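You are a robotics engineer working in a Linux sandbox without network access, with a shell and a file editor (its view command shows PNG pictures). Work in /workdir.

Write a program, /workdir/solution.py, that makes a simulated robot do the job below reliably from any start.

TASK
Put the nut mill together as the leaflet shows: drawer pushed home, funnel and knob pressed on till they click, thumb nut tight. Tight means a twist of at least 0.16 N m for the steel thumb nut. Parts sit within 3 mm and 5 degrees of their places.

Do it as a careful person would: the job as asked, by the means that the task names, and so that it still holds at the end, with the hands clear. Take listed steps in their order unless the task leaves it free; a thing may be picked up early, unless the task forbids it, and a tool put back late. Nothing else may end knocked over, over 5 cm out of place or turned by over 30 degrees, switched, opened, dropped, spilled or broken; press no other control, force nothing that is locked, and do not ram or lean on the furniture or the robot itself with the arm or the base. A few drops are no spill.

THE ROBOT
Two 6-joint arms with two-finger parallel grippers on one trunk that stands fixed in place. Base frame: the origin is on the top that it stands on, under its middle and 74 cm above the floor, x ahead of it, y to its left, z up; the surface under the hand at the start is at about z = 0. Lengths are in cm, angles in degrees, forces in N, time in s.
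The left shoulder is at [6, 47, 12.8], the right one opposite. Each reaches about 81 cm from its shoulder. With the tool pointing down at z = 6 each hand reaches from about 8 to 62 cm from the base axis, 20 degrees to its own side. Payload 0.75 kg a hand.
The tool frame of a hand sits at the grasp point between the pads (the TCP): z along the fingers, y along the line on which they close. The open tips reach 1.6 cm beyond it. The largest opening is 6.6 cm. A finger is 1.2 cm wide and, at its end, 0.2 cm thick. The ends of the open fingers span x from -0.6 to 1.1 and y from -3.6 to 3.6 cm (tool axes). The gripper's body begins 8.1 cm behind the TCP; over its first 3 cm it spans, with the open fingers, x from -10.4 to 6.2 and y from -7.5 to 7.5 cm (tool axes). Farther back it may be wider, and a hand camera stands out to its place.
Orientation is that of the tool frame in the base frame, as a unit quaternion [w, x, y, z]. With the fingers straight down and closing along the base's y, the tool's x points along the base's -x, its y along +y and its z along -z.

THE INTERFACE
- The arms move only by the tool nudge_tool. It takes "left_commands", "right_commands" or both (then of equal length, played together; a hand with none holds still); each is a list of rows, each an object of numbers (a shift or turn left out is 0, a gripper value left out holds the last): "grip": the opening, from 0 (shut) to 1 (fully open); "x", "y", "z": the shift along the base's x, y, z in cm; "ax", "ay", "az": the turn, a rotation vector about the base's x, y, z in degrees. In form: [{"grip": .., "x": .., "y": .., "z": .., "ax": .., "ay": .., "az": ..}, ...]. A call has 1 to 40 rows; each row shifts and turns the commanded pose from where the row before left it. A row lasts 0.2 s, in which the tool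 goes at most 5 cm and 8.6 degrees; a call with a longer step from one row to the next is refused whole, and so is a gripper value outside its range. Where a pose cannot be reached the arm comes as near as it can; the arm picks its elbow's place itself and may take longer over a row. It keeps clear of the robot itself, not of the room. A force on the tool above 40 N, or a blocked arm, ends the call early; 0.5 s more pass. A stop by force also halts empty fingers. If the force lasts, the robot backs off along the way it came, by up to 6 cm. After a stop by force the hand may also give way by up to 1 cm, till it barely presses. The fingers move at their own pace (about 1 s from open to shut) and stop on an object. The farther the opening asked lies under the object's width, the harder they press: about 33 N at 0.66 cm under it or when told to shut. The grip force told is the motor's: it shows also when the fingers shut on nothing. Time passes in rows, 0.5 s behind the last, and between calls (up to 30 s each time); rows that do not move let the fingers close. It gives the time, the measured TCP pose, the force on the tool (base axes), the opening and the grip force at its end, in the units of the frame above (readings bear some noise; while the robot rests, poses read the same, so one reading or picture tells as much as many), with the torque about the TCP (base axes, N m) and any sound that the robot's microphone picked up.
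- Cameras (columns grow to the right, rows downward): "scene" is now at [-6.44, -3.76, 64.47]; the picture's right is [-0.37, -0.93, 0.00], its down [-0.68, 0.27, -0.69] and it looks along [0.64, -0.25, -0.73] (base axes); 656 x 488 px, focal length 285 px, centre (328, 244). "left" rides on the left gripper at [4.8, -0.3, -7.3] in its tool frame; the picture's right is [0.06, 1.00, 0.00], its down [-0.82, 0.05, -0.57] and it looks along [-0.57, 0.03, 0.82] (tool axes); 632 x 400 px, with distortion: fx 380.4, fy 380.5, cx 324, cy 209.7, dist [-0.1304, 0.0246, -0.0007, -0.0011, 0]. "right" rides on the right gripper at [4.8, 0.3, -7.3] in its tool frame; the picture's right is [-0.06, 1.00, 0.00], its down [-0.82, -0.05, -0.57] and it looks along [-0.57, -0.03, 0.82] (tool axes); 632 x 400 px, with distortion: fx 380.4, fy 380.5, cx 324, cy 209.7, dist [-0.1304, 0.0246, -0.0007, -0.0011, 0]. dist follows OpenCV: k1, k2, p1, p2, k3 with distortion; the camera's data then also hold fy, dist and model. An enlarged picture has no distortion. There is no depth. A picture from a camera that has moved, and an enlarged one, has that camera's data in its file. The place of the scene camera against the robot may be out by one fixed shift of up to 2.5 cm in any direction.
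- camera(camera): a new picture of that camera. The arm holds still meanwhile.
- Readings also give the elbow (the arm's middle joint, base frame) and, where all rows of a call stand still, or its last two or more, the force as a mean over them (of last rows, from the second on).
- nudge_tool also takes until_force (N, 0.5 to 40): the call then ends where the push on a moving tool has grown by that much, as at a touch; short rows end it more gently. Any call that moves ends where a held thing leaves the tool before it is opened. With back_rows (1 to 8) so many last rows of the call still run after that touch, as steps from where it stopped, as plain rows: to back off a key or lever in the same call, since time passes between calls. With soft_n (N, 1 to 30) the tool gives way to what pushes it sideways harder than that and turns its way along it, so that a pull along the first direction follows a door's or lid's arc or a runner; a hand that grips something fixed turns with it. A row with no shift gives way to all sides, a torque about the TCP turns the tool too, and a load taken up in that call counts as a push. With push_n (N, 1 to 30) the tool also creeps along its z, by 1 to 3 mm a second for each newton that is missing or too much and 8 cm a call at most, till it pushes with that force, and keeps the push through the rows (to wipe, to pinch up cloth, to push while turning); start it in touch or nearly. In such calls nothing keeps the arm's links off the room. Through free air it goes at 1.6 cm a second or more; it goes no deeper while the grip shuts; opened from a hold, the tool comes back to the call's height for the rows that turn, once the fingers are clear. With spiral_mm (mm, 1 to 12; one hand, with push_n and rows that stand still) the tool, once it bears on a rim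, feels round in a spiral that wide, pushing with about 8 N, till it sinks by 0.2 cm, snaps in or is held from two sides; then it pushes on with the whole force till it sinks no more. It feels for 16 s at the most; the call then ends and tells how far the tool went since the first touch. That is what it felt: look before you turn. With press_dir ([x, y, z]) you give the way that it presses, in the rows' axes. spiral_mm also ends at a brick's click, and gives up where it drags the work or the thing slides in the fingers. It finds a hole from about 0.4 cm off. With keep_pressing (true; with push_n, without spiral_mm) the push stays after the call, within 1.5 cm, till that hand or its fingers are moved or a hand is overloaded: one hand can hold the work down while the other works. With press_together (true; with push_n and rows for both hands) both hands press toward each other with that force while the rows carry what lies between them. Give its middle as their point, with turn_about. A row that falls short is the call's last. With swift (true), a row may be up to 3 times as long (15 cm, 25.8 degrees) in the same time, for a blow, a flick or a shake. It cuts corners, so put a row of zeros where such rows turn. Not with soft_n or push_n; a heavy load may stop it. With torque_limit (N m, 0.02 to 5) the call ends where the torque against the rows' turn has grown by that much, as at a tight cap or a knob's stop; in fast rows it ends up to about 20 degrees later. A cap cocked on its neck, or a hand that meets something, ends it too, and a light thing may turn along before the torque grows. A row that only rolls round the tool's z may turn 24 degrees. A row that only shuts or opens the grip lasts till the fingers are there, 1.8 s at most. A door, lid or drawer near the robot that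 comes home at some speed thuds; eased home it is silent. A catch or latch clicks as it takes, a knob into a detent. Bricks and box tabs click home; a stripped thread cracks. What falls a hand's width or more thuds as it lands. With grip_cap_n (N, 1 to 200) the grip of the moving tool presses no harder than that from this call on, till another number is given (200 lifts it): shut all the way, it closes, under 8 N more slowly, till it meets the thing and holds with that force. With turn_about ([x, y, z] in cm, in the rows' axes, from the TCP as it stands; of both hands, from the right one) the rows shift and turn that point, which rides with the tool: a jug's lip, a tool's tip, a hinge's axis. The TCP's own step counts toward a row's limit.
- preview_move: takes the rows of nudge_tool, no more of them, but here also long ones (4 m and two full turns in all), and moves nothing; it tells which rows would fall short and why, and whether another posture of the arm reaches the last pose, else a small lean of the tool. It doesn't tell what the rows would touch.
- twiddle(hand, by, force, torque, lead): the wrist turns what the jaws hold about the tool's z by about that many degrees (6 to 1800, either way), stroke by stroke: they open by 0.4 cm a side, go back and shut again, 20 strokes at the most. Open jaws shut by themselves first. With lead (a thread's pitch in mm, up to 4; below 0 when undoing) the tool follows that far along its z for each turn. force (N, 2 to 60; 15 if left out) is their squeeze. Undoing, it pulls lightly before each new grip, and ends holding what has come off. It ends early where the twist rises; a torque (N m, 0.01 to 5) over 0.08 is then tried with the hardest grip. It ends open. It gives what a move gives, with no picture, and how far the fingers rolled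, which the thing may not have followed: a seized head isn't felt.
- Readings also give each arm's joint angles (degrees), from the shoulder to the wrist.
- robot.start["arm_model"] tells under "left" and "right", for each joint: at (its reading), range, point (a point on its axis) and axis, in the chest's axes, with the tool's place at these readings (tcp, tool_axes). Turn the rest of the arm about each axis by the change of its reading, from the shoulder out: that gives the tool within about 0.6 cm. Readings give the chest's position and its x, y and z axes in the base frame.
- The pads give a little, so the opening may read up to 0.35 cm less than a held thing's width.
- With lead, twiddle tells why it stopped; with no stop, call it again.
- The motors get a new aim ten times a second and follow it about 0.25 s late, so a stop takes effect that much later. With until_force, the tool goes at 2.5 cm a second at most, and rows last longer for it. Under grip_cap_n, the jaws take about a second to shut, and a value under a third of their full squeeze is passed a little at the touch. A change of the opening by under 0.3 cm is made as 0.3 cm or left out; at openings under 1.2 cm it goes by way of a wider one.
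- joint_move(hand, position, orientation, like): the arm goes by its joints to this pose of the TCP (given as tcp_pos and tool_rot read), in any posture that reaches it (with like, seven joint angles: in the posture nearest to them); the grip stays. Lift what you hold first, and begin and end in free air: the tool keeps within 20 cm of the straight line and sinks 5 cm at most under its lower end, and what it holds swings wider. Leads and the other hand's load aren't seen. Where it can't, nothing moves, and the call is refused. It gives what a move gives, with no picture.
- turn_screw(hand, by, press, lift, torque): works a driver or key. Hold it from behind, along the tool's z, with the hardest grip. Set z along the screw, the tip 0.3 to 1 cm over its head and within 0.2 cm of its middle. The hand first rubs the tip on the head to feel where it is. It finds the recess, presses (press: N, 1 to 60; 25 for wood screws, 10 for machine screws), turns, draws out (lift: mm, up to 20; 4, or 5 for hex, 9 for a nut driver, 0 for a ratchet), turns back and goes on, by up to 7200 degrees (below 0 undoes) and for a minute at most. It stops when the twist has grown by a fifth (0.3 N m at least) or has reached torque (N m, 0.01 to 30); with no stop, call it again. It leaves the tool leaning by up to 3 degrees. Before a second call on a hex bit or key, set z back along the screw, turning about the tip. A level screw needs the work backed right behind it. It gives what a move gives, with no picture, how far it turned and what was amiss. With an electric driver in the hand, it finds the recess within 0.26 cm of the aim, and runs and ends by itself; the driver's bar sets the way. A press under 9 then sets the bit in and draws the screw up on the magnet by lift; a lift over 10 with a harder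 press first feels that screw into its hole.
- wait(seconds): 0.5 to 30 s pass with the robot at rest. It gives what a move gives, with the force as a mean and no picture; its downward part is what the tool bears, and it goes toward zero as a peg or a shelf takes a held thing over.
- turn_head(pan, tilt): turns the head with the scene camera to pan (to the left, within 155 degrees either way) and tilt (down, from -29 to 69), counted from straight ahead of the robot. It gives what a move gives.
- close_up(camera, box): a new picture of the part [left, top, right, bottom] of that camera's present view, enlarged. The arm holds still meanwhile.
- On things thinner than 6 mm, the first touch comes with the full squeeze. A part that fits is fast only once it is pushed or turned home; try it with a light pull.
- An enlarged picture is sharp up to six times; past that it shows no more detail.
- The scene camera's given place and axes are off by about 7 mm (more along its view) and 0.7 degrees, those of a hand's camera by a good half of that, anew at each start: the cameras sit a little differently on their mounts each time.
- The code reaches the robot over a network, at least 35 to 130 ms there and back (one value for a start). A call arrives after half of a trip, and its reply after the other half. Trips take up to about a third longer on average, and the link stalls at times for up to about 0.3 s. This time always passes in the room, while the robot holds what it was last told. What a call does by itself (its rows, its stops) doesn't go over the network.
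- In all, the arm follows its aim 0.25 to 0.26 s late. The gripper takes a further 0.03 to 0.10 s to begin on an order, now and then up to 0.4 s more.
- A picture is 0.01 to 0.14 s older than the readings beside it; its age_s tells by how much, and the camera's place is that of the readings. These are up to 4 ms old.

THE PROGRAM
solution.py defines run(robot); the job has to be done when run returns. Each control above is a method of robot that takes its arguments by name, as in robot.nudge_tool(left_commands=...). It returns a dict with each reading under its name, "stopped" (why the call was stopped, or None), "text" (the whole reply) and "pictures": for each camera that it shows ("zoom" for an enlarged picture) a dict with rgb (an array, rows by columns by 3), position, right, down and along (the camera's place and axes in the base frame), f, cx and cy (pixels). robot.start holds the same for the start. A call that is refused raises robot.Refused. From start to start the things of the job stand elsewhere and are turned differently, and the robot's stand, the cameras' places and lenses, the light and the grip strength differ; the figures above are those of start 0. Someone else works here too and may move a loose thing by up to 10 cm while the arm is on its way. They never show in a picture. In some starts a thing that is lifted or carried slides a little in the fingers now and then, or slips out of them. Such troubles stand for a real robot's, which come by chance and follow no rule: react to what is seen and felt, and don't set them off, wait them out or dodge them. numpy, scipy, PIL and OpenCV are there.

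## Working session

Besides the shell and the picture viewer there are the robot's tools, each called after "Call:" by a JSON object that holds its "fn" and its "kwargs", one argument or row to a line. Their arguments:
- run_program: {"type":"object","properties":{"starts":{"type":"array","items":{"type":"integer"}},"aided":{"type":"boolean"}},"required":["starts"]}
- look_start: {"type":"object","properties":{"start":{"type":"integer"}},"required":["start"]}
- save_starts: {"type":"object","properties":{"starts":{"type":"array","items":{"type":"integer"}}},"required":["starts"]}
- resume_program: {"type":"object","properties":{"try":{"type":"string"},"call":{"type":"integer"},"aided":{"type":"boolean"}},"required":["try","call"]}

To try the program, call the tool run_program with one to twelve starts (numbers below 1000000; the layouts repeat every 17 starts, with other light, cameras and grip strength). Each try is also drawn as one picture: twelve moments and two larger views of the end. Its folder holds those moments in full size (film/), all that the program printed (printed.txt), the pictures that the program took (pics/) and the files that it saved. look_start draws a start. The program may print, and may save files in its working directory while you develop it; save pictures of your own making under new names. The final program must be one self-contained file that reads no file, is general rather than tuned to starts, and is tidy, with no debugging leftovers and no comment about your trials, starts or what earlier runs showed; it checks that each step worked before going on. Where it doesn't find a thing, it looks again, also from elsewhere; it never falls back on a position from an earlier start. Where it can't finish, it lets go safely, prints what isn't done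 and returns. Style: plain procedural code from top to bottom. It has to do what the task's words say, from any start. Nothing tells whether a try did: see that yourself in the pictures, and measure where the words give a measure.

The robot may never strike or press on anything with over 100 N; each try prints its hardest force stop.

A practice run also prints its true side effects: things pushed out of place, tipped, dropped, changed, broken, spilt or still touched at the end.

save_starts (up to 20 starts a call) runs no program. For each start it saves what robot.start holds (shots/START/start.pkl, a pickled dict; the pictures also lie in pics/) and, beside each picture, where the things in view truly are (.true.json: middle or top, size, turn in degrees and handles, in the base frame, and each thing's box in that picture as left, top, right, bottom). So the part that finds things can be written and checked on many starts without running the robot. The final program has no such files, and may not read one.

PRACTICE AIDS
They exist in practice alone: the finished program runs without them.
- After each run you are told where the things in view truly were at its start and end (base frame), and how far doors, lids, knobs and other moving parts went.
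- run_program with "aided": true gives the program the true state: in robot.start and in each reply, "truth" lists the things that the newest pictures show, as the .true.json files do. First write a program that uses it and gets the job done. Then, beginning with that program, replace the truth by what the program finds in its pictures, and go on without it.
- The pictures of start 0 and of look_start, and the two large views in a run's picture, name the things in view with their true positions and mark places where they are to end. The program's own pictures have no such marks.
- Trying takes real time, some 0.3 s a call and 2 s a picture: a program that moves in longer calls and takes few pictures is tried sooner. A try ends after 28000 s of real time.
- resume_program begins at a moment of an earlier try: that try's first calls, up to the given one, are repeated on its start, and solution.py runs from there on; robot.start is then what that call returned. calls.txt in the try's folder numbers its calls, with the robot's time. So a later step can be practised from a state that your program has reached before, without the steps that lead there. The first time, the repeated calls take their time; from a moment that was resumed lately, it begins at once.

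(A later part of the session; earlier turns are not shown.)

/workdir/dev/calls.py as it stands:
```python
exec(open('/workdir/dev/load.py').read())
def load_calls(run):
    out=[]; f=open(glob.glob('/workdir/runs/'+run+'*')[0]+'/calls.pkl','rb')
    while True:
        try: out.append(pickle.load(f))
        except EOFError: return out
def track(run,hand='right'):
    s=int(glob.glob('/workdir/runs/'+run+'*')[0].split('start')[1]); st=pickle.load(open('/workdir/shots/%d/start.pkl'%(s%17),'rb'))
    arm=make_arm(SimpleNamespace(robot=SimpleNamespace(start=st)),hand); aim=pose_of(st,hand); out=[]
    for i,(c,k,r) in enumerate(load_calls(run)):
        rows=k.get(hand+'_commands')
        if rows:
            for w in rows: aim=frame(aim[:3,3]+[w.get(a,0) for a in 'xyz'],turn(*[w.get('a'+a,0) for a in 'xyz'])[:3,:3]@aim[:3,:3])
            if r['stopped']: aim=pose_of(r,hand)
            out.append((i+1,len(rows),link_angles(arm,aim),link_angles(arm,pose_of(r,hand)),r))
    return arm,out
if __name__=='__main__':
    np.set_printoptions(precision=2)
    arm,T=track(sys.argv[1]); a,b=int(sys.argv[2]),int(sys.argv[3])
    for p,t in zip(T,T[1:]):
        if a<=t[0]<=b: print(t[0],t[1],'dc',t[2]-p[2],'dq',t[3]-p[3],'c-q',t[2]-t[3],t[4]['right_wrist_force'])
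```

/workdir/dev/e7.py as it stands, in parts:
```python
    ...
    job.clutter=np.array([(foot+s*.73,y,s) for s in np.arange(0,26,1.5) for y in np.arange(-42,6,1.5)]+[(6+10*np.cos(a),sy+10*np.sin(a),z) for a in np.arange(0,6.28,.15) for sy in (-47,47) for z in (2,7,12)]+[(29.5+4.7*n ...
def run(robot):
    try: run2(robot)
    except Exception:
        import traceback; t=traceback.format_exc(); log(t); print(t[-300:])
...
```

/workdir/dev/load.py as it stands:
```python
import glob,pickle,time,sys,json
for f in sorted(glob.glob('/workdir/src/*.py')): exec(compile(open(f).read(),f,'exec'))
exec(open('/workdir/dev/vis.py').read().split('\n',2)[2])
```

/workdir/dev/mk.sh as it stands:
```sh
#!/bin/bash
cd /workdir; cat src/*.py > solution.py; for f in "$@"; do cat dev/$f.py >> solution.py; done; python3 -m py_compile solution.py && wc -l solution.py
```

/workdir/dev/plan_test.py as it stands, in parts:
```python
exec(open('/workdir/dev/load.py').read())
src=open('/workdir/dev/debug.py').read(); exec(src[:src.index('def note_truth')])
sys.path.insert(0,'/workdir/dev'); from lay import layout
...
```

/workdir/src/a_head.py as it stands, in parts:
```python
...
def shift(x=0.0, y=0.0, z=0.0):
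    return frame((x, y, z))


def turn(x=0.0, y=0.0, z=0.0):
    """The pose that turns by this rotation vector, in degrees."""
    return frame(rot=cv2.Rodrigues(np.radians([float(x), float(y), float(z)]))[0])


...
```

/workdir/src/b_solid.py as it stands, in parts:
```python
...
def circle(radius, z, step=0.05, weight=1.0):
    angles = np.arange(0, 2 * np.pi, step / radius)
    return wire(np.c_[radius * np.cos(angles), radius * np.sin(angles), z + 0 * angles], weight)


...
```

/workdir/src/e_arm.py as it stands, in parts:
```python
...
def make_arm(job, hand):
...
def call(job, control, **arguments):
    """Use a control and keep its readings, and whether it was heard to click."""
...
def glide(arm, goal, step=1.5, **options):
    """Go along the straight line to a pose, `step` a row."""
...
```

View /workdir/start0/pics/000_scene.png

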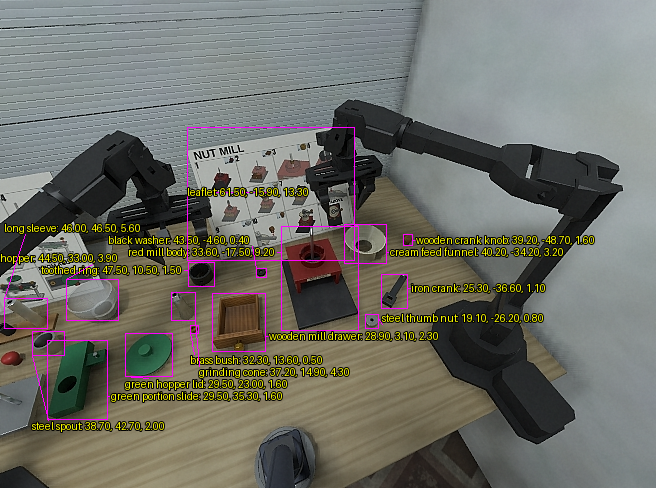

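```bash
cd /workdir && cat runs/012_start0/log.txt | cut -c1-220 | tail -40; python3 dev/calls.py 012 30 90 | cut -c1-200
```

```text
[28] cal [ 0.01   0.008 -0.461 -0.123 -0.098  0.002 -0.298 -0.074 -0.482 -0.277 -0.157  0.014  0.015  0.051 -0.391 -2.424 -1.4    1.456 -0.898 -0.856 -0.129]
[31] ===== drawer t 68.7 38
[31] take right drawer cost 0.0 [ 67.194  38.592  67.799   2.568  75.275 -13.682]
[33] fit_near drawer 0.83 686 [ 0.038  0.2   -0.1   -0.504] o 1
[36]  settle True 1 [-0.034 -0.085 -0.181]
[43]  settle False 6 [0.254 0.198 0.279]
[46] grip drawer w 1.21 0.79 438 [-0.035 -0.137 -0.01  -0.373 -0.118 -0.435] o 2
[48] grip drawer w 1.21 0.77 436 [ 0.012 -0.012  0.007  0.398 -0.001  0.032] o 3
[49]   glide err [-0.102  0.027  0.007] z 4.49 F [ 0.2 -0.3  2.3] w 1.21
[50]   glide err [-0.244 -0.177 -0.172] z 4.01 F [-4.  -7.4  2.7] w 1.21
[60]  settle True 10 [0.022 0.049 0.059]
[61] Traceback (most recent call last):
  File "solution.py", line 1389, in run
    try: run2(robot)
         ~~~~^^^^^^^
  File "solution.py", line 1403, in run2
    fit_part(job,name); stand_back(right)
    ~~~~~~~~^^^^^^^^^^
  File "solution.py", line 1295, in fit_part
    fit_drawer(job, seat)
    ~~~~~~~~~~^^^^^^^^^^^
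  File "solution.py", line 1351, in g
    r=f(*a,**k)
  File "solution.py", line 1232, in fit_drawer
    if feel_along(arm, [carrying(arm, level @ shift(ahead, aside, 0)) for ahead in (1.3, 1.7, 2.1, 2.6)], way, 0.5):
       ~~~~~~~~~~^^^^^^^^^^^^^^^^^^^^^^^^^^^^^^^^^^^^^^^^^^^^^^^^^^^^^^^^^^^^^^^^^^^^^^^^^^^^^^^^^^^^^^^^^^^^^^^^^^
  File "solution.py", line 683, in feel_along
    glide(arm, goal, step)
    ~~~~~^^^^^^^^^^^^^^^^^
  File "solution.py", line 1352, in g
    if after: after(r,*a,**k)
              ~~~~~^^^^^^^^^^
TypeError: _glide() takes 3 positional arguments but 4 were given

32 31 dc [ 66.81  52.57 -26.23   3.42 -23.94 -13.75] dq [ 66.69  53.57 -26.82   3.57 -23.67 -13.95] c-q [ 0.39 -1.17  1.05 -0.83 -0.85  0.43] [4.1, 7.9, 3.1]
34 1 dc [0. 0. 0. 0. 0. 0.] dq [ 0.03 -0.07  0.76 -0.1  -0.64  0.01] c-q [ 0.36 -1.1   0.28 -0.74 -0.21  0.42] [4.7, 9.9, 0.7]
35 2 dc [ 0.08  2.44  3.   -0.2  -4.9   0.79] dq [ 0.02  1.16  3.12 -0.26 -4.66  0.92] c-q [ 0.42  0.19  0.16 -0.67 -0.45  0.29] [1.0, 2.7, 4.5]
36 1 dc [ 0.06  0.66 -0.34  0.16 -0.47 -0.19] dq [ 0.11  0.5   0.3  -0.04 -0.91  0.08] c-q [ 0.36  0.35 -0.49 -0.47 -0.01  0.01] [-1.4, -3.4, 2.8]
37 3 dc [-0.19  1.28  1.58  0.13 -2.75 -0.26] dq [ 0.03  1.46  1.08  0.5  -2.64 -0.53] c-q [ 0.14  0.16  0.01 -0.83 -0.12  0.29] [0.8, 3.0, 3.6]
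38 1 dc [-0.07 -0.78  0.37 -0.37 -0.3   0.26] dq [ 0.01  0.04  0.42 -0.25 -0.21  0.38] c-q [ 0.06 -0.66 -0.04 -0.95 -0.2   0.17] [3.8, 9.8, 1.3]
39 1 dc [ 0.    0.   -0.   -0.32 -0.12  0.21] dq [-0.04 -0.06  0.37 -0.05 -0.41 -0.04] c-q [ 0.11 -0.59 -0.4  -1.21  0.09  0.43] [3.4, 8.3, 0.6]
40 1 dc [-0.04 -0.09 -0.43 -0.05  0.45 -0.26] dq [ 0.02  0.01 -0.06 -0.27  0.31 -0.06] c-q [ 0.04 -0.7  -0.77 -1.    0.23  0.23] [-1.8, -3.1, -2.6]
41 1 dc [-0.06 -0.04 -0.38  0.21  0.15 -0.02] dq [-0.01 -0.04 -0.02 -0.    0.06 -0.01] c-q [-0.01 -0.69 -1.12 -0.79  0.31  0.22] [-2.4, -5.9, -1.9]
42 1 dc [-0.05  0.01 -0.35  0.21  0.09 -0.01] dq [-0.01  0.06 -1.13 -0.01  0.81  0.03] c-q [-0.05 -0.75 -0.35 -0.57 -0.41  0.18] [-2.9, -9.1, -3.0]
43 1 dc [-0.04 -0.08  0.82  0.22 -0.74 -0.03] dq [-0.23 -0.04  0.18  0.26 -0.66  0.01] c-q [ 0.14 -0.8   0.28 -0.61 -0.49  0.13] [3.5, 10.0, 0.9]
44 1 dc [0. 0. 0. 0. 0. 0.] dq [-0.04  0.    0.01  0.26 -0.   -0.27] c-q [ 0.18 -0.8   0.28 -0.87 -0.49  0.4 ] [2.7, 6.9, 2.4]
45 5 dc [-0.02 -2.67 -9.12  0.01 11.74  0.06] dq [ 0.06 -1.74 -7.84 -0.13 11.02  0.09] c-q [ 0.1  -1.72 -1.   -0.73  0.22  0.36] [0.3, 0.9, -6.8]
47 18 dc [ -3.14 -39.88  62.34  -0.23 -23.04  -9.09] dq [ -3.8  -41.95  60.84   0.05 -21.93  -9.56] c-q [ 0.76  0.34  0.5  -1.01 -0.88  0.83] [0.8, 1.2, 3.0]
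49 3 dc [-1.07  5.62  3.01  0.   -6.92 -1.48] dq [-0.64  5.37  3.27 -0.01 -7.07 -1.46] c-q [ 0.33  0.6   0.23 -1.   -0.73  0.81] [0.2, -0.3, 2.3]
50 2 dc [-1.21  0.88 -0.54  0.16 -0.49 -0.99] dq [-1.    0.97 -0.13  0.12 -0.11 -1.09] c-q [ 0.13  0.5  -0.18 -0.95 -1.12  0.9 ] [-4.0, -7.4, 2.7]
51 1 dc [-1.66  0.62 -1.07 -0.12 -0.04 -1.47] dq [-1.98  0.5  -0.66  0.04 -0.28 -1.44] c-q [ 0.45  0.62 -0.6  -1.12 -0.87  0.87] [-4.1, -5.8, -0.7]
52 1 dc [ 0.31  0.03 -0.42 -0.09  0.27  0.15] dq [ 0.09  0.21 -0.67 -0.09  0.23  0.15] c-q [ 0.67  0.44 -0.35 -1.13 -0.84  0.86] [-3.1, -7.0, -1.7]
53 1 dc [-0.   -0.   -0.    0.56  0.23 -0.32] dq [ 0.13  0.02 -0.04  0.17  0.1  -0.05] c-q [ 0.54  0.42 -0.32 -0.73 -0.7   0.59] [-1.4, -3.6, -1.3]
54 1 dc [ 0.    0.   -0.    0.05  0.23  0.2 ] dq [-0.04 -0.07  0.09  0.1  -0.16 -0.01] c-q [ 0.58  0.49 -0.41 -0.78 -0.32  0.8 ] [0.2, -1.7, -1.1]
55 1 dc [ 0.   -0.   -0.    0.1   0.23  0.04] dq [ 0.13  0.07 -0.11  0.02  0.5   0.05] c-q [ 0.45  0.42 -0.3  -0.7  -0.59  0.8 ] [-2.4, -6.8, -1.9]
56 1 dc [-0.    0.    0.   -0.33 -0.04  0.12] dq [ 0.   -0.01 -0.01 -0.    0.02  0.  ] c-q [ 0.45  0.43 -0.29 -1.03 -0.65  0.92] [-3.1, -5.5, -2.0]
57 1 dc [ 0.    0.    0.   -0.17 -0.04  0.12] dq [ 0.06 -0.02 -0.02 -0.09  0.18  0.11] c-q [ 0.4   0.45 -0.27 -1.11 -0.87  0.92] [-3.8, -6.5, -3.2]
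58 1 dc [-0.    0.    0.   -0.18 -0.16  0.08] dq [-0.05  0.03 -0.03 -0.    0.01 -0.12] c-q [ 0.44  0.43 -0.24 -1.29 -1.04  1.13] [-4.2, -6.8, -1.1]
59 1 dc [ 0.    0.    0.   -0.13 -0.11  0.06] dq [ 0.03  0.07 -0.11 -0.56  0.05  0.41] c-q [ 0.42  0.35 -0.13 -0.86 -1.2   0.79] [-3.3, -6.3, 0.1]
60 1 dc [-0.   -0.   -0.    0.33 -0.04 -0.26] dq [ 0.01 -0.07  0.02  0.35 -0.16 -0.26] c-q [ 0.4   0.42 -0.15 -0.89 -1.08  0.78] [-3.1, -3.8, 0.7]
61 2 dc [-0.69  0.29  0.11  0.03 -0.55 -0.84] dq [-0.45  0.3   0.04  0.02 -0.68 -0.48] c-q [ 0.17  0.41 -0.08 -0.88 -0.95  0.42] [-2.9, -3.4, 1.8]
```

```bash
cd /workdir && cat > dev/e8.py <<'EOF'
def run2(robot):
    job=SimpleNamespace(robot=robot,reply=robot.start,place={},clutter=np.zeros((0,3)),clicks=0,scene_fix=np.eye(4),mill=shift(200))
    job.left,job.right=left,right=make_arm(job,'left'),make_arm(job,'right')
    glide(right,shift(25,-10,27)@turn(z=55)@turn(y=180))
    def go(**k): call(job,'nudge_tool',right_commands=[k or {'x':0.0}])
    for i in range(5): go()
    for ax in 'zxy':
        for s in (1,-1,-1,1):
            for i in range(9): go(**{ax:0.07*s})
        for i in range(2): go()
EOF
dev/mk.sh debug e8
```

```text
1356 solution.py
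```

Call:
{"fn": "run_program", "kwargs": {
  "starts": [0]
}}

```text
start 0: the program crashed; ended at 0 s after 0 calls; force stops 0; side effects: none; picture: runs/013_start0/film.png
truly, at the start (base frame, cm): red mill body middle [33.6, -17.5, 9.2], turned -94.0 degrees; wooden mill drawer middle [28.9, 3.1, 2.3], turned -100.0 degrees; toothed ring middle [47.5, 10.5, 1.5], turned -2.0 degrees; brass bush middle [32.3, 13.6, 0.5], turned -131.0 degrees; grinding cone middle [37.2, 14.9, 4.3], turned -84.0 degrees; iron crank middle [25.3, -36.6, 1.1], turned -56.0 degrees; black washer middle [43.5, -4.6, 0.4], turned -29.0 degrees; cream feed funnel middle [40.2, -34.2, 3.2], turned 100.0 degrees; wooden crank knob middle [39.2, -48.7, 1.6], turned 163.0 degrees; steel thumb nut middle [19.1, -26.2, 0.8], turned -89.0 degrees; green hopper lid middle [29.5, 23.0, 1.6], turned 90.0 degrees; leaflet middle [61.5, -15.9, 13.3], turned -89.0 degrees; hopper middle [44.5, 33.0, 3.9], turned 90.0 degrees; green portion slide middle [29.5, 35.3, 1.6], turned 0.0 degrees; steel spout middle [38.7, 42.7, 2.0], turned 90.0 degrees; long sleeve middle [46.0, 46.5, 5.6], turned 90.0 degrees
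truly, at the end (base frame, cm): red mill body middle [33.6, -17.5, 9.2], turned -94.0 degrees; wooden mill drawer middle [28.9, 3.1, 2.3], turned -100.0 degrees; toothed ring middle [47.5, 10.5, 1.5], turned -2.0 degrees; brass bush middle [32.3, 13.6, 0.5], turned -131.0 degrees; grinding cone middle [37.2, 14.9, 4.3], turned -84.0 degrees; iron crank middle [25.3, -36.6, 1.1], turned -56.0 degrees; black washer middle [43.5, -4.6, 0.4], turned -29.0 degrees; cream feed funnel middle [40.2, -34.2, 3.2], turned 100.0 degrees; wooden crank knob middle [39.2, -48.7, 1.6], turned 163.0 degrees; steel thumb nut middle [19.1, -26.2, 0.8], turned -89.0 degrees; green hopper lid middle [29.5, 23.0, 1.6], turned 90.0 degrees; leaflet middle [61.5, -15.9, 13.3], turned -89.0 degrees; hopper middle [44.5, 33.0, 3.9], turned 90.0 degrees; green portion slide middle [29.5, 35.3, 1.6], turned 0.0 degrees; steel spout middle [38.7, 42.7, 2.0], turned 90.0 degrees; long sleeve middle [46.0, 46.5, 5.6], turned 90.0 degrees
Traceback (most recent call last):
KeyError: 'run'
```

```bash
cd /workdir && python3 - <<'EOF'
h=open('dev/hooks.py').read(); i=h.index('def run(robot)')
open('dev/debug.py','a').write(h[i:]); open('dev/hooks.py','w').write(h[:i])
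EOF
dev/mk.sh debug e8
```

```text
1356 solution.pyTraceback (most recent call last):
  File "<stdin>", line 1, in <module>
ValueError: substring not found
```

Call:
{"fn": "run_program", "kwargs": {
  "starts": [0],
  "aided": true
}}

```text
start 0: the program crashed; ended at 0 s after 0 calls; force stops 0; side effects: none; picture: runs/014_start0/film.png
truly, at the start (base frame, cm): red mill body middle [33.6, -17.5, 9.2], turned -94.0 degrees; wooden mill drawer middle [28.9, 3.1, 2.3], turned -100.0 degrees; toothed ring middle [47.5, 10.5, 1.5], turned -2.0 degrees; brass bush middle [32.3, 13.6, 0.5], turned -131.0 degrees; grinding cone middle [37.2, 14.9, 4.3], turned -84.0 degrees; iron crank middle [25.3, -36.6, 1.1], turned -56.0 degrees; black washer middle [43.5, -4.6, 0.4], turned -29.0 degrees; cream feed funnel middle [40.2, -34.2, 3.2], turned 100.0 degrees; wooden crank knob middle [39.2, -48.7, 1.6], turned 163.0 degrees; steel thumb nut middle [19.1, -26.2, 0.8], turned -89.0 degrees; green hopper lid middle [29.5, 23.0, 1.6], turned 90.0 degrees; leaflet middle [61.5, -15.9, 13.3], turned -89.0 degrees; hopper middle [44.5, 33.0, 3.9], turned 90.0 degrees; green portion slide middle [29.5, 35.3, 1.6], turned 0.0 degrees; steel spout middle [38.7, 42.7, 2.0], turned 90.0 degrees; long sleeve middle [46.0, 46.5, 5.6], turned 90.0 degrees
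truly, at the end (base frame, cm): red mill body middle [33.6, -17.5, 9.2], turned -94.0 degrees; wooden mill drawer middle [28.9, 3.1, 2.3], turned -100.0 degrees; toothed ring middle [47.5, 10.5, 1.5], turned -2.0 degrees; brass bush middle [32.3, 13.6, 0.5], turned -131.0 degrees; grinding cone middle [37.2, 14.9, 4.3], turned -84.0 degrees; iron crank middle [25.3, -36.6, 1.1], turned -56.0 degrees; black washer middle [43.5, -4.6, 0.4], turned -29.0 degrees; cream feed funnel middle [40.2, -34.2, 3.2], turned 100.0 degrees; wooden crank knob middle [39.2, -48.7, 1.6], turned 163.0 degrees; steel thumb nut middle [19.1, -26.2, 0.8], turned -89.0 degrees; green hopper lid middle [29.5, 23.0, 1.6], turned 90.0 degrees; leaflet middle [61.5, -15.9, 13.3], turned -89.0 degrees; hopper middle [44.5, 33.0, 3.9], turned 90.0 degrees; green portion slide middle [29.5, 35.3, 1.6], turned 0.0 degrees; steel spout middle [38.7, 42.7, 2.0], turned 90.0 degrees; long sleeve middle [46.0, 46.5, 5.6], turned 90.0 degrees
Traceback (most recent call last):
KeyError: 'run'
```

```bash
cd /workdir && grep -n "^def run" dev/*.py; python3 - <<'EOF'
h=open('dev/e7.py').read(); i=h.index('def run(robot)'); j=h.index('def run2')
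open('dev/debug.py','a').write(h[i:j]); open('dev/e7.py','w').write(h[:i]+h[j:])
EOF
dev/mk.sh debug e8; grep -n "^def run" solution.py
```

```text
dev/e1.py:1:def run(robot):
dev/e2.py:5:def run(robot):
dev/e3.py:1:def run(robot):
dev/e4.py:8:def run(robot):
dev/e5.py:8:def run(robot):
dev/e6.py:4:def run(robot):
dev/e7.py:7:def run(robot):
dev/e7.py:11:def run2(robot):
dev/e8.py:1:def run2(robot):
1360 solution.py
1347:def run(robot):
1351:def run2(robot):
```

Call:
{"fn": "run_program", "kwargs": {
  "starts": [0],
  "aided": true
}}

```text
start 0: the program ran to its end; ended at 92 s after 120 calls; force stops 0; side effects: none; picture: runs/015_start0/film.png
truly, at the start (base frame, cm): red mill body middle [33.6, -17.5, 9.2], turned -94.0 degrees; wooden mill drawer middle [28.9, 3.1, 2.3], turned -100.0 degrees; toothed ring middle [47.5, 10.5, 1.5], turned -2.0 degrees; brass bush middle [32.3, 13.6, 0.5], turned -131.0 degrees; grinding cone middle [37.2, 14.9, 4.3], turned -84.0 degrees; iron crank middle [25.3, -36.6, 1.1], turned -56.0 degrees; black washer middle [43.5, -4.6, 0.4], turned -29.0 degrees; cream feed funnel middle [40.2, -34.2, 3.2], turned 100.0 degrees; wooden crank knob middle [39.2, -48.7, 1.6], turned 163.0 degrees; steel thumb nut middle [19.1, -26.2, 0.8], turned -89.0 degrees; green hopper lid middle [29.5, 23.0, 1.6], turned 90.0 degrees; leaflet middle [61.5, -15.9, 13.3], turned -89.0 degrees; hopper middle [44.5, 33.0, 3.9], turned 90.0 degrees; green portion slide middle [29.5, 35.3, 1.6], turned 0.0 degrees; steel spout middle [38.7, 42.7, 2.0], turned 90.0 degrees; long sleeve middle [46.0, 46.5, 5.6], turned 90.0 degrees
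truly, at the end (base frame, cm): red mill body middle [33.6, -17.5, 9.2], turned -94.0 degrees; wooden mill drawer middle [28.9, 3.1, 2.3], turned -100.0 degrees; toothed ring middle [47.5, 10.5, 1.5], turned -2.0 degrees; brass bush middle [32.3, 13.6, 0.5], turned -131.0 degrees; grinding cone middle [37.2, 14.9, 4.3], turned -84.0 degrees; iron crank middle [25.3, -36.6, 1.1], turned -56.0 degrees; black washer middle [43.5, -4.6, 0.4], turned -29.0 degrees; cream feed funnel middle [40.2, -34.2, 3.2], turned 100.0 degrees; wooden crank knob middle [39.2, -48.7, 1.6], turned 163.0 degrees; steel thumb nut middle [19.1, -26.2, 0.8], turned -89.0 degrees; green hopper lid middle [29.5, 23.0, 1.6], turned 90.0 degrees; hopper middle [44.5, 33.0, 3.9], turned 90.0 degrees; green portion slide middle [29.5, 35.3, 1.6], turned 0.0 degrees; leaflet middle [61.5, -15.9, 13.3], turned -89.0 degrees; steel spout middle [38.7, 42.7, 2.0], turned 90.0 degrees; long sleeve middle [46.0, 46.5, 5.6], turned 90.0 degrees
```

```bash
cd /workdir && cat > dev/sv.py <<'EOF'
exec(open('/workdir/dev/calls.py').read().split("if __name__")[0])
import matplotlib
EOF
python3 dev/calls.py 015 2 85 | cut -c1-200 | sed 's/  */ /g'
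```

```text
2 1 dc [0. 0. 0. 0. 0. 0.] dq [-0.04 0.02 -0.05 0.09 -0.04 -0.12] c-q [ 0.4 -0.01 -0.13 -0.47 -0.1 -0.1 ] [-2.3, -5.2, -2.2]
3 1 dc [0. 0. 0. 0. 0. 0.] dq [-0.01 0.03 -0.04 -0. 0.01 -0.01] c-q [ 0.41 -0.04 -0.08 -0.47 -0.11 -0.1 ] [-2.1, -5.4, -2.2]
4 1 dc [0. 0. 0. 0. 0. 0.] dq [ 0.01 0.02 -0.05 0. 0.03 0.01] c-q [ 0.4 -0.06 -0.03 -0.47 -0.14 -0.11] [-2.6, -4.0, -2.2]
5 1 dc [0. 0. 0. 0. 0. 0.] dq [0. 0. 0. 0. 0. 0.] c-q [ 0.4 -0.06 -0.03 -0.47 -0.14 -0.11] [-1.8, -4.9, -1.5]
6 1 dc [0. 0. 0. 0. 0. 0.] dq [ 0.04 0.04 -0.08 0. 0.04 0.04] c-q [ 0.36 -0.11 0.05 -0.47 -0.18 -0.15] [-2.0, -4.3, -3.2]
7 1 dc [ 0. 0.03 -0.18 0. 0.15 0. ] dq [ 0.01 0.02 -0.03 0. 0.01 0.01] c-q [ 0.35 -0.09 -0.1 -0.47 -0.04 -0.16] [-1.6, -3.6, -2.2]
8 1 dc [ 0. 0.03 -0.18 0. 0.15 0. ] dq [-0.01 -0.1 0.12 0.03 -0.18 -0. ] c-q [ 0.36 0.04 -0.41 -0.5 0.29 -0.15] [-2.6, -7.0, -5.2]
9 1 dc [ 0. 0.03 -0.18 0. 0.15 0. ] dq [-0.02 0.1 -0.37 0. 0.27 -0.02] c-q [ 0.38 -0.02 -0.22 -0.5 0.17 -0.14] [-5.7, -9.4, -7.0]
10 1 dc [ 0. 0.03 -0.18 0. 0.15 0. ] dq [ 0.01 0.02 -0.05 0. 0.03 0.01] c-q [ 0.37 -0.01 -0.35 -0.5 0.29 -0.14] [-4.3, -9.0, -6.3]
11 1 dc [ 0. 0.03 -0.19 0. 0.15 -0. ] dq [-0.01 -0. -0.27 0. 0.27 -0. ] c-q [ 0.38 0.02 -0.27 -0.5 0.17 -0.14] [-5.2, -10.2, -6.8]
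12 1 dc [ 0. 0.03 -0.19 0. 0.15 -0. ] dq [ 0.06 -0.02 -0.26 -0.07 0.19 -0.11] c-q [ 0.32 0.08 -0.19 -0.43 0.13 -0.03] [-5.9, -9.8, -8.4]
13 1 dc [ 0. 0.04 -0.19 0. 0.15 0. ] dq [ 0. 0. -0.03 0. 0.02 0. ] c-q [ 0.32 0.11 -0.35 -0.43 0.26 -0.03] [-4.2, -9.6, -7.2]
14 1 dc [ 0. 0.04 -0.19 0. 0.15 0. ] dq [-0.02 0.05 -0.28 0. 0.23 -0.02] c-q [ 0.34 0.1 -0.26 -0.43 0.18 -0.01] [-5.4, -10.2, -7.2]
15 1 dc [ 0. 0.04 -0.19 0. 0.15 -0. ] dq [-0.04 0.09 -0.34 0.07 0.35 -0.03] c-q [ 0.38 0.05 -0.11 -0.5 -0.02 0.01] [-6.5, -9.3, -7.4]
16 1 dc [ 0. -0.04 0.19 -0. -0.15 0. ] dq [ 0.02 -0.05 0.04 -0.07 -0.08 0. ] c-q [ 0.36 0.06 0.05 -0.43 -0.09 0.01] [-3.0, -4.0, -2.2]
17 1 dc [ 0. -0.04 0.19 -0. -0.15 0. ] dq [ 0.01 0.02 -0. 0. -0.01 0.01] c-q [ 0.36 0.01 0.24 -0.43 -0.23 0. ] [-1.8, -2.3, 0.4]
18 1 dc [ 0. -0.04 0.19 -0. -0.15 -0. ] dq [-0.03 -0.03 0.04 0.12 -0.24 0. ] c-q [ 0.38 0. 0.38 -0.56 -0.15 0. ] [0.3, 1.4, 3.8]
19 1 dc [ 0. -0.03 0.19 -0. -0.15 0. ] dq [-0.01 0.03 -0.02 -0. -0.01 -0.01] c-q [ 0.39 -0.06 0.59 -0.56 -0.29 0.01] [2.1, 2.9, 4.8]
20 1 dc [ 0. -0.03 0.19 -0. -0.15 0. ] dq [ 0.04 -0.01 0.25 -0.07 -0.33 0.02] c-q [ 0.35 -0.08 0.52 -0.49 -0.11 -0.01] [2.4, 4.6, 5.8]
21 1 dc [ 0. -0.03 0.18 -0. -0.15 -0. ] dq [-0.06 -0.12 0.6 0.07 -0.39 -0.05] c-q [ 0.41 0.01 0.11 -0.56 0.13 0.03] [2.9, 5.7, 5.0]
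22 1 dc [ 0. -0.03 0.18 -0. -0.15 0. ] dq [ 0.06 0.03 -0.01 -0.1 0.04 0.04] c-q [ 0.35 -0.06 0.3 -0.46 -0.06 -0. ] [3.3, 4.9, 4.6]
23 1 dc [ 0. -0.03 0.18 -0. -0.15 0. ] dq [-0.02 0.07 0.32 0.07 -0.29 -0.01] c-q [ 0.37 -0.16 0.17 -0.53 0.08 0. ] [3.3, 6.5, 5.3]
24 1 dc [ 0. -0.03 0.18 -0. -0.15 0. ] dq [-0.01 -0.04 0.3 -0. -0.25 -0.01] c-q [ 0.38 -0.15 0.05 -0.53 0.18 0.02] [3.4, 6.1, 4.9]
25 1 dc [ 0. -0.03 0.18 0. -0.15 -0. ] dq [ 0.08 -0.01 0.29 -0.1 -0.21 0.05] c-q [ 0.31 -0.17 -0.06 -0.43 0.24 -0.03] [3.1, 8.1, 5.5]
26 1 dc [ 0. -0.03 0.18 -0. -0.15 0. ] dq [-0.01 -0.02 0.05 -0. -0.03 -0.01] c-q [ 0.31 -0.17 0.07 -0.43 0.12 -0.03] [3.7, 6.1, 4.7]
27 1 dc [ 0. -0.03 0.18 -0. -0.15 0. ] dq [ 0.01 -0.01 0.04 0. -0.03 0.01] c-q [ 0.3 -0.19 0.21 -0.43 -0. -0.04] [3.8, 6.2, 5.2]
28 1 dc [ 0. -0.03 0.18 -0. -0.15 -0. ] dq [-0.01 0.03 -0.02 -0. -0.01 -0.01] c-q [ 0.31 -0.24 0.41 -0.43 -0.14 -0.03] [1.6, 3.0, 3.3]
29 1 dc [ 0. -0.03 0.18 -0. -0.15 0. ] dq [-0.02 -0.06 0.43 -0. -0.37 -0.03] c-q [ 0.33 -0.22 0.15 -0.43 0.08 -0.01] [3.5, 7.3, 6.2]
30 1 dc [ 0. -0.03 0.18 -0. -0.15 0. ] dq [-0.03 0.07 -0.08 0.07 0.1 -0.02] c-q [ 0.36 -0.32 0.41 -0.5 -0.17 0.01] [3.4, 5.6, 4.2]
31 1 dc [ 0. -0.03 0.18 -0. -0.15 -0. ] dq [ 0.03 0.02 0.11 0. -0.13 0.03] c-q [ 0.33 -0.37 0.48 -0.5 -0.19 -0.02] [0.9, 1.6, 2.1]
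32 1 dc [ 0. -0.03 0.18 -0. -0.15 0. ] dq [ 0. 0.05 -0.05 0. 0. 0. ] c-q [ 0.33 -0.44 0.7 -0.5 -0.34 -0.02] [2.0, 2.1, 3.5]
33 1 dc [ 0. -0.03 0.18 -0. -0.15 -0. ] dq [-0.01 0. 0.27 -0. -0.27 -0.01] c-q [ 0.34 -0.47 0.61 -0.5 -0.21 -0.01] [4.2, 7.0, 6.0]
34 1 dc [ 0. 0.03 -0.18 0. 0.15 0. ] dq [ 0.01 -0.03 0.07 -0. -0.03 0.01] c-q [ 0.34 -0.41 0.36 -0.5 -0.03 -0.01] [1.6, 4.4, 2.9]
35 1 dc [ 0. 0.03 -0.18 0. 0.15 -0. ] dq [0. 0. 0. 0. 0. 0.] c-q [ 0.34 -0.38 0.19 -0.5 0.11 -0.01] [-0.6, 0.0, -1.8]
36 1 dc [ 0. 0.03 -0.18 0. 0.15 0. ] dq [-0.01 -0.07 0.07 -0. -0.01 -0.01] c-q [ 0.34 -0.29 -0.06 -0.5 0.27 -0. ] [-0.4, -1.4, -2.2]
37 1 dc [ 0. 0.03 -0.18 0. 0.15 -0. ] dq [-0.03 0.06 -0.08 0.04 0.28 -0.02] c-q [ 0.37 -0.31 -0.16 -0.54 0.14 0.02] [-2.5, -3.9, -3.8]
38 1 dc [ 0. 0.03 -0.18 0. 0.15 -0. ] dq [ 0.01 -0.07 -0.12 0. 0.19 0.01] c-q [ 0.36 -0.22 -0.22 -0.54 0.11 0.01] [-3.9, -7.0, -7.0]
39 1 dc [ 0. 0.03 -0.18 0. 0.15 0. ] dq [ 0.04 -0. -0.37 -0.07 0.27 0.03] c-q [ 0.32 -0.18 -0.03 -0.47 -0.02 -0.03] [-3.9, -7.6, -6.7]
40 1 dc [ 0. 0.03 -0.18 0. 0.15 0. ] dq [-0.01 0.04 -0.09 0. 0.06 -0.01] c-q [ 0.32 -0.19 -0.12 -0.47 0.07 -0.02] [-4.0, -7.4, -6.4]
41 1 dc [ 0. 0.03 -0.18 0. 0.15 -0. ] dq [-0.06 0.04 -0.14 0.07 0.19 -0.05] c-q [ 0.39 -0.2 -0.16 -0.54 0.04 0.03] [-3.8, -7.2, -7.2]
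42 1 dc [ 0. 0.03 -0.18 -0. 0.15 0. ] dq [ 0.04 0.02 -0.29 -0.07 0.17 0.03] c-q [ 0.34 -0.19 -0.06 -0.47 0.02 -0.01] [-3.8, -8.7, -6.4]
43 1 dc [0. 0. 0. 0. 0. 0.] dq [ 0.01 0.02 -0.05 0. 0.03 0.01] c-q [ 0.34 -0.22 -0. -0.47 -0.01 -0.01] [-3.4, -7.1, -7.2]
44 1 dc [0. 0. 0. 0. 0. 0.] dq [ 0. 0.01 -0.05 0. 0.04 0. ] c-q [ 0.34 -0.23 0.05 -0.47 -0.06 -0.01] [-3.7, -7.7, -5.3]
45 1 dc [-0.09 0.07 -0.1 -0. 0.03 -0.09] dq [-0.02 -0.09 0.11 0.03 -0.18 -0.01] c-q [ 0.27 -0.06 -0.16 -0.5 0.15 -0.08] [-4.0, -8.5, -5.2]
46 1 dc [-0.09 0.07 -0.1 -0. 0.03 -0.09] dq [ 0. 0. -0.03 0. 0.02 0. ] c-q [ 0.19 0. -0.24 -0.5 0.16 -0.17] [-4.2, -6.0, -5.1]
47 1 dc [-0.09 0.07 -0.1 -0. 0.03 -0.09] dq [ 0.02 0.01 -0.01 -0. 0. -0.08] c-q [ 0.08 0.07 -0.33 -0.5 0.19 -0.17] [-4.6, -8.2, -7.4]
48 1 dc [-0.08 0.07 -0.1 -0. 0.03 -0.09] dq [-0.19 -0.04 -0.05 0.09 0.02 -0.17] c-q [ 0.18 0.17 -0.39 -0.6 0.2 -0.09] [-6.2, -9.6, -6.6]
49 1 dc [-0.08 0.07 -0.1 -0. 0.03 -0.08] dq [-0.01 0.03 -0.07 0. 0.03 -0.01] c-q [ 0.1 0.21 -0.42 -0.6 0.2 -0.17] [-5.4, -9.2, -7.0]
50 1 dc [-0.08 0.07 -0.11 -0. 0.03 -0.08] dq [-0.09 0.19 -0.36 -0.07 0.08 -0.11] c-q [ 0.11 0.1 -0.16 -0.53 0.14 -0.15] [-5.5, -11.1, -6.8]
51 1 dc [-0.08 0.07 -0.11 -0. 0.03 -0.08] dq [-0.09 0.01 -0.06 -0. 0.05 -0.09] c-q [ 0.12 0.16 -0.21 -0.53 0.13 -0.14] [-4.6, -9.5, -7.3]
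52 1 dc [-0.08 0.07 -0.11 -0. 0.03 -0.08] dq [-0.07 0.06 0.01 -0. -0.07 -0.07] c-q [ 0.1 0.17 -0.33 -0.53 0.23 -0.16] [-5.6, -10.7, -7.3]
53 1 dc [-0.08 0.07 -0.11 -0. 0.03 -0.08] dq [-0.11 0.09 -0.21 -0. 0.12 -0.11] c-q [ 0.13 0.15 -0.22 -0.53 0.15 -0.13] [-4.5, -9.9, -7.4]
54 1 dc [ 0.08 -0.07 0.11 0. -0.03 0.08] dq [-0.04 0.02 -0.04 -0. 0.03 -0.04] c-q [ 0.26 0.06 -0.07 -0.53 0.09 -0. ] [-6.1, -9.2, -6.7]
55 1 dc [ 0.08 -0.07 0.11 0. -0.03 0.08] dq [-0.01 0.02 -0.04 -0. 0.03 -0.01] c-q [ 0.36 -0.03 0.07 -0.53 0.03 0.09] [-3.4, -6.1, -4.0]
56 1 dc [ 0.08 -0.07 0.11 0. -0.03 0.08] dq [ 0.01 0.02 -0.03 0. 0.01 0.01] c-q [ 0.43 -0.12 0.21 -0.53 -0.01 0.17] [-0.1, -0.7, 0.1]
57 1 dc [ 0.08 -0.07 0.11 0. -0.03 0.08] dq [ 0.06 -0.01 0.03 0. -0.02 0.06] c-q [ 0.46 -0.19 0.28 -0.53 -0.02 0.19] [0.2, 1.1, 0.9]
58 1 dc [ 0.08 -0.07 0.1 0. -0.03 0.08] dq [ 0.01 -0.01 0.02 0. -0. 0.01] c-q [ 0.53 -0.25 0.37 -0.53 -0.05 0.27] [0.2, -0.9, 0.8]
59 1 dc [ 0.08 -0.07 0.1 0. -0.03 0.09] dq [ 0.06 -0.01 0.03 0. -0.02 0.06] c-q [ 0.55 -0.31 0.45 -0.53 -0.06 0.29] [3.1, 5.6, 5.4]
60 1 dc [ 0.09 -0.07 0.1 0. -0.03 0.09] dq [ 0.06 0.01 0.09 0. -0.1 0.05] c-q [ 0.58 -0.39 0.46 -0.53 0.01 0.32] [2.6, 5.8, 5.0]
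61 1 dc [ 0.09 -0.07 0.1 0. -0.03 0.09] dq [ 0.18 -0.06 0.11 0. -0.05 0.18] c-q [ 0.49 -0.4 0.46 -0.53 0.03 0.23] [3.7, 6.2, 5.4]
62 1 dc [ 0.09 -0.07 0.1 0. -0.03 0.09] dq [ 0.03 -0.01 0.03 0. -0.02 0.03] c-q [ 0.54 -0.47 0.53 -0.53 0.02 0.28] [2.3, 2.4, 1.3]
63 1 dc [ 0.09 -0.07 0.1 0. -0.03 0.09] dq [-0.01 -0.02 0.1 0.07 0.01 0.01] c-q [ 0.63 -0.52 0.53 -0.59 -0.02 0.36] [4.4, 8.5, 5.9]
64 1 dc [ 0.09 -0.07 0.1 0. -0.03 0.09] dq [ 0.19 0.15 -0.22 -0.03 0.22 0.19] c-q [ 0.53 -0.75 0.85 -0.57 -0.27 0.26] [4.6, 8.2, 4.5]
65 1 dc [ 0.09 -0.07 0.1 0. -0.03 0.09] dq [ 0.17 -0.01 0.07 0. -0.06 0.17] c-q [ 0.45 -0.81 0.88 -0.57 -0.24 0.18] [5.2, 8.7, 5.1]
66 1 dc [ 0.09 -0.07 0.1 0. -0.03 0.09] dq [ 0.02 -0.03 0.06 0. -0.03 0.02] c-q [ 0.51 -0.86 0.93 -0.57 -0.24 0.24] [4.1, 7.8, 5.2]
67 1 dc [ 0.09 -0.07 0.1 0. -0.03 0.09] dq [ 0.18 -0.08 0.45 -0.05 -0.05 0.16] c-q [ 0.42 -0.85 0.58 -0.51 -0.22 0.16] [6.7, 10.2, 6.4]
68 1 dc [ 0.09 -0.07 0.1 0. -0.03 0.09] dq [ 0.01 -0.03 0.04 0. -0.01 0.01] c-q [ 0.5 -0.89 0.63 -0.51 -0.23 0.24] [4.9, 9.6, 5.5]
69 1 dc [ 0.09 -0.07 0.1 0. -0.03 0.09] dq [ 0.03 -0. 0.03 0. -0.02 0.03] c-q [ 0.55 -0.95 0.71 -0.51 -0.24 0.3 ] [5.0, 9.2, 5.2]
70 1 dc [ 0.09 -0.07 0.1 0. -0.03 0.09] dq [ 0.23 -0.02 0.04 0. -0.03 0.23] c-q [ 0.41 -1. 0.76 -0.51 -0.24 0.16] [4.4, 9.2, 5.2]
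71 1 dc [ 0.09 -0.07 0.1 0. -0.03 0.09] dq [-0.01 -0.02 0.03 -0. -0.01 -0.01] c-q [ 0.51 -1.05 0.83 -0.51 -0.26 0.25] [5.0, 8.6, 4.7]
72 1 dc [-0.09 0.07 -0.1 -0. 0.03 -0.09] dq [ 0.06 -0. 0. 0. -0. 0.06] c-q [ 0.36 -0.98 0.73 -0.52 -0.23 0.1 ] [4.1, 8.1, 5.3]
73 1 dc [-0.09 0.07 -0.1 -0. 0.03 -0.09] dq [ 0.01 -0.03 0.04 0. -0.01 0.01] c-q [ 0.27 -0.88 0.59 -0.52 -0.19 0.01] [4.1, 8.5, 4.9]
74 1 dc [-0.09 0.07 -0.1 -0. 0.03 -0.09] dq [ 0. -0. 0.03 -0. -0.02 -0. ] c-q [ 0.18 -0.81 0.46 -0.52 -0.14 -0.08] [4.0, 9.4, 4.7]
75 1 dc [-0.09 0.07 -0.1 -0. 0.03 -0.09] dq [-0.01 -0.02 0.03 -0. -0.01 -0.01] c-q [ 0.1 -0.72 0.34 -0.52 -0.1 -0.16] [4.1, 9.2, 4.0]
76 1 dc [-0.09 0.07 -0.1 -0. 0.03 -0.09] dq [-0.12 0.01 -0.03 -0. 0.02 -0.12] c-q [ 0.14 -0.65 0.26 -0.52 -0.09 -0.12] [0.9, 2.5, 0.8]
77 1 dc [-0.09 0.07 -0.1 -0. 0.03 -0.09] dq [-0.11 0.05 -0.11 -0. 0.06 -0.11] c-q [ 0.16 -0.63 0.27 -0.51 -0.13 -0.1 ] [2.4, 5.4, 2.8]
78 1 dc [-0.09 0.07 -0.1 -0. 0.03 -0.09] dq [-0.09 0. -0. -0. 0. -0.09] c-q [ 0.17 -0.56 0.17 -0.51 -0.1 -0.09] [1.8, 4.9, 3.1]
79 1 dc [-0.09 0.07 -0.1 -0. 0.03 -0.09] dq [-0.06 0. -0. -0. 0. -0.06] c-q [ 0.14 -0.49 0.07 -0.51 -0.07 -0.11] [0.5, 0.5, 0.5]
80 1 dc [-0.09 0.07 -0.1 -0. 0.03 -0.09] dq [-0.14 -0.01 0.01 -0. -0. -0.14] c-q [ 0.2 -0.41 -0.04 -0.51 -0.04 -0.06] [-1.5, -0.1, -0.8]
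81 1 dc [0. 0. 0. 0. 0. 0.] dq [ 0. 0. -0.03 0. 0.02 0. ] c-q [ 0.2 -0.42 -0.01 -0.51 -0.06 -0.06] [-0.7, -0.8, -1.8]
82 1 dc [0. 0. 0. 0. 0. 0.] dq [-0.01 -0.13 0.18 0.03 -0.21 -0.01] c-q [ 0.21 -0.29 -0.19 -0.54 0.15 -0.05] [-0.6, -1.0, -1.7]
83 1 dc [ 0.04 0.14 -0.2 0. 0.06 0.04] dq [ 0.03 0.07 -0.37 -0.07 0.21 0.01] c-q [ 0.23 -0.22 -0.02 -0.47 0. -0.02] [-4.6, -8.0, -6.1]
84 1 dc [ 0.04 0.14 -0.2 0. 0.06 0.04] dq [-0.04 -0.03 0.02 0.1 -0.06 -0.02] c-q [ 0.31 -0.05 -0.24 -0.57 0.12 0.04] [-4.0, -6.7, -5.4]
85 1 dc [ 0.04 0.14 -0.2 0. 0.06 0.04] dq [ 0.01 0.11 -0.54 -0.04 0.18 0. ] c-q [ 0.34 -0.02 0.1 -0.53 -0. 0.08] [-4.7, -9.7, -6.5]
```

```bash
cd /workdir && cat dev/plot.py; cat > dev/sv.py <<'EOF'
exec(open('/workdir/dev/calls.py').read().split("if __name__")[0])
C=load_calls(sys.argv[1]); cmd=np.zeros(3); p0=np.array(C[0][2]['right_tcp_pos']); R=[]
for c,k,r in C[1:]:
    for w in k['right_commands']: cmd=cmd+[w.get(a,0) for a in 'xyz']
    R.append(np.r_[cmd,np.array(r['right_tcp_pos'])-p0,r['right_wrist_force'],np.array(r['right_joint angles'])[[0,1,3,4,5,6]]])
R=np.array(R); im=np.full((900,1220,3),255,np.uint8)
for i in range(3):
    for col,c in ((i,(0,0,0)),(3+i,(0,0,255))):
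        pts=np.c_[10+10*np.arange(len(R)),150+300*i-200*R[:,col]].astype(np.int32); cv2.polylines(im,[pts],False,c,1)
        for p in pts: cv2.circle(im,tuple(map(int,p)),2,c,-1)
    cv2.polylines(im,[np.c_[10+10*np.arange(len(R)),150+300*i-10*R[:,6+i]].astype(np.int32)],False,(0,160,0),1)
cv2.imwrite('/workdir/pics/a.png',im)
EOF
python3 dev/sv.py 015
```

```text
import numpy as np, cv2
def plot(series,size=(420,260),title=''):
    im=np.full((size[1],size[0],3),255,np.uint8)
    P=np.vstack([np.c_[x,y] for x,y in series]); lo,hi=P.min(0),P.max(0)+1e-9
    cols=[(255,0,0),(0,150,0),(0,0,255),(200,0,200),(0,150,150),(0,0,0)]
    for k,(x,y) in enumerate(series):
        p=(np.c_[x,y]-lo)/(hi-lo); p=np.c_[10+p[:,0]*(size[0]-20),size[1]-10-p[:,1]*(size[1]-30)].astype(np.int32)
        cv2.polylines(im,[p],False,cols[k%6],1,cv2.LINE_AA)
        for q in p: cv2.circle(im,tuple(int(a) for a in q),1,cols[k%6],-1)
    cv2.putText(im,'%s x %.2f..%.2f y %.2f..%.2f'%(title,lo[0],hi[0],lo[1],hi[1]),(3,12),0,.4,(0,0,0),1); cv2.rectangle(im,(0,0),size,(0,0,0))
    return im
```

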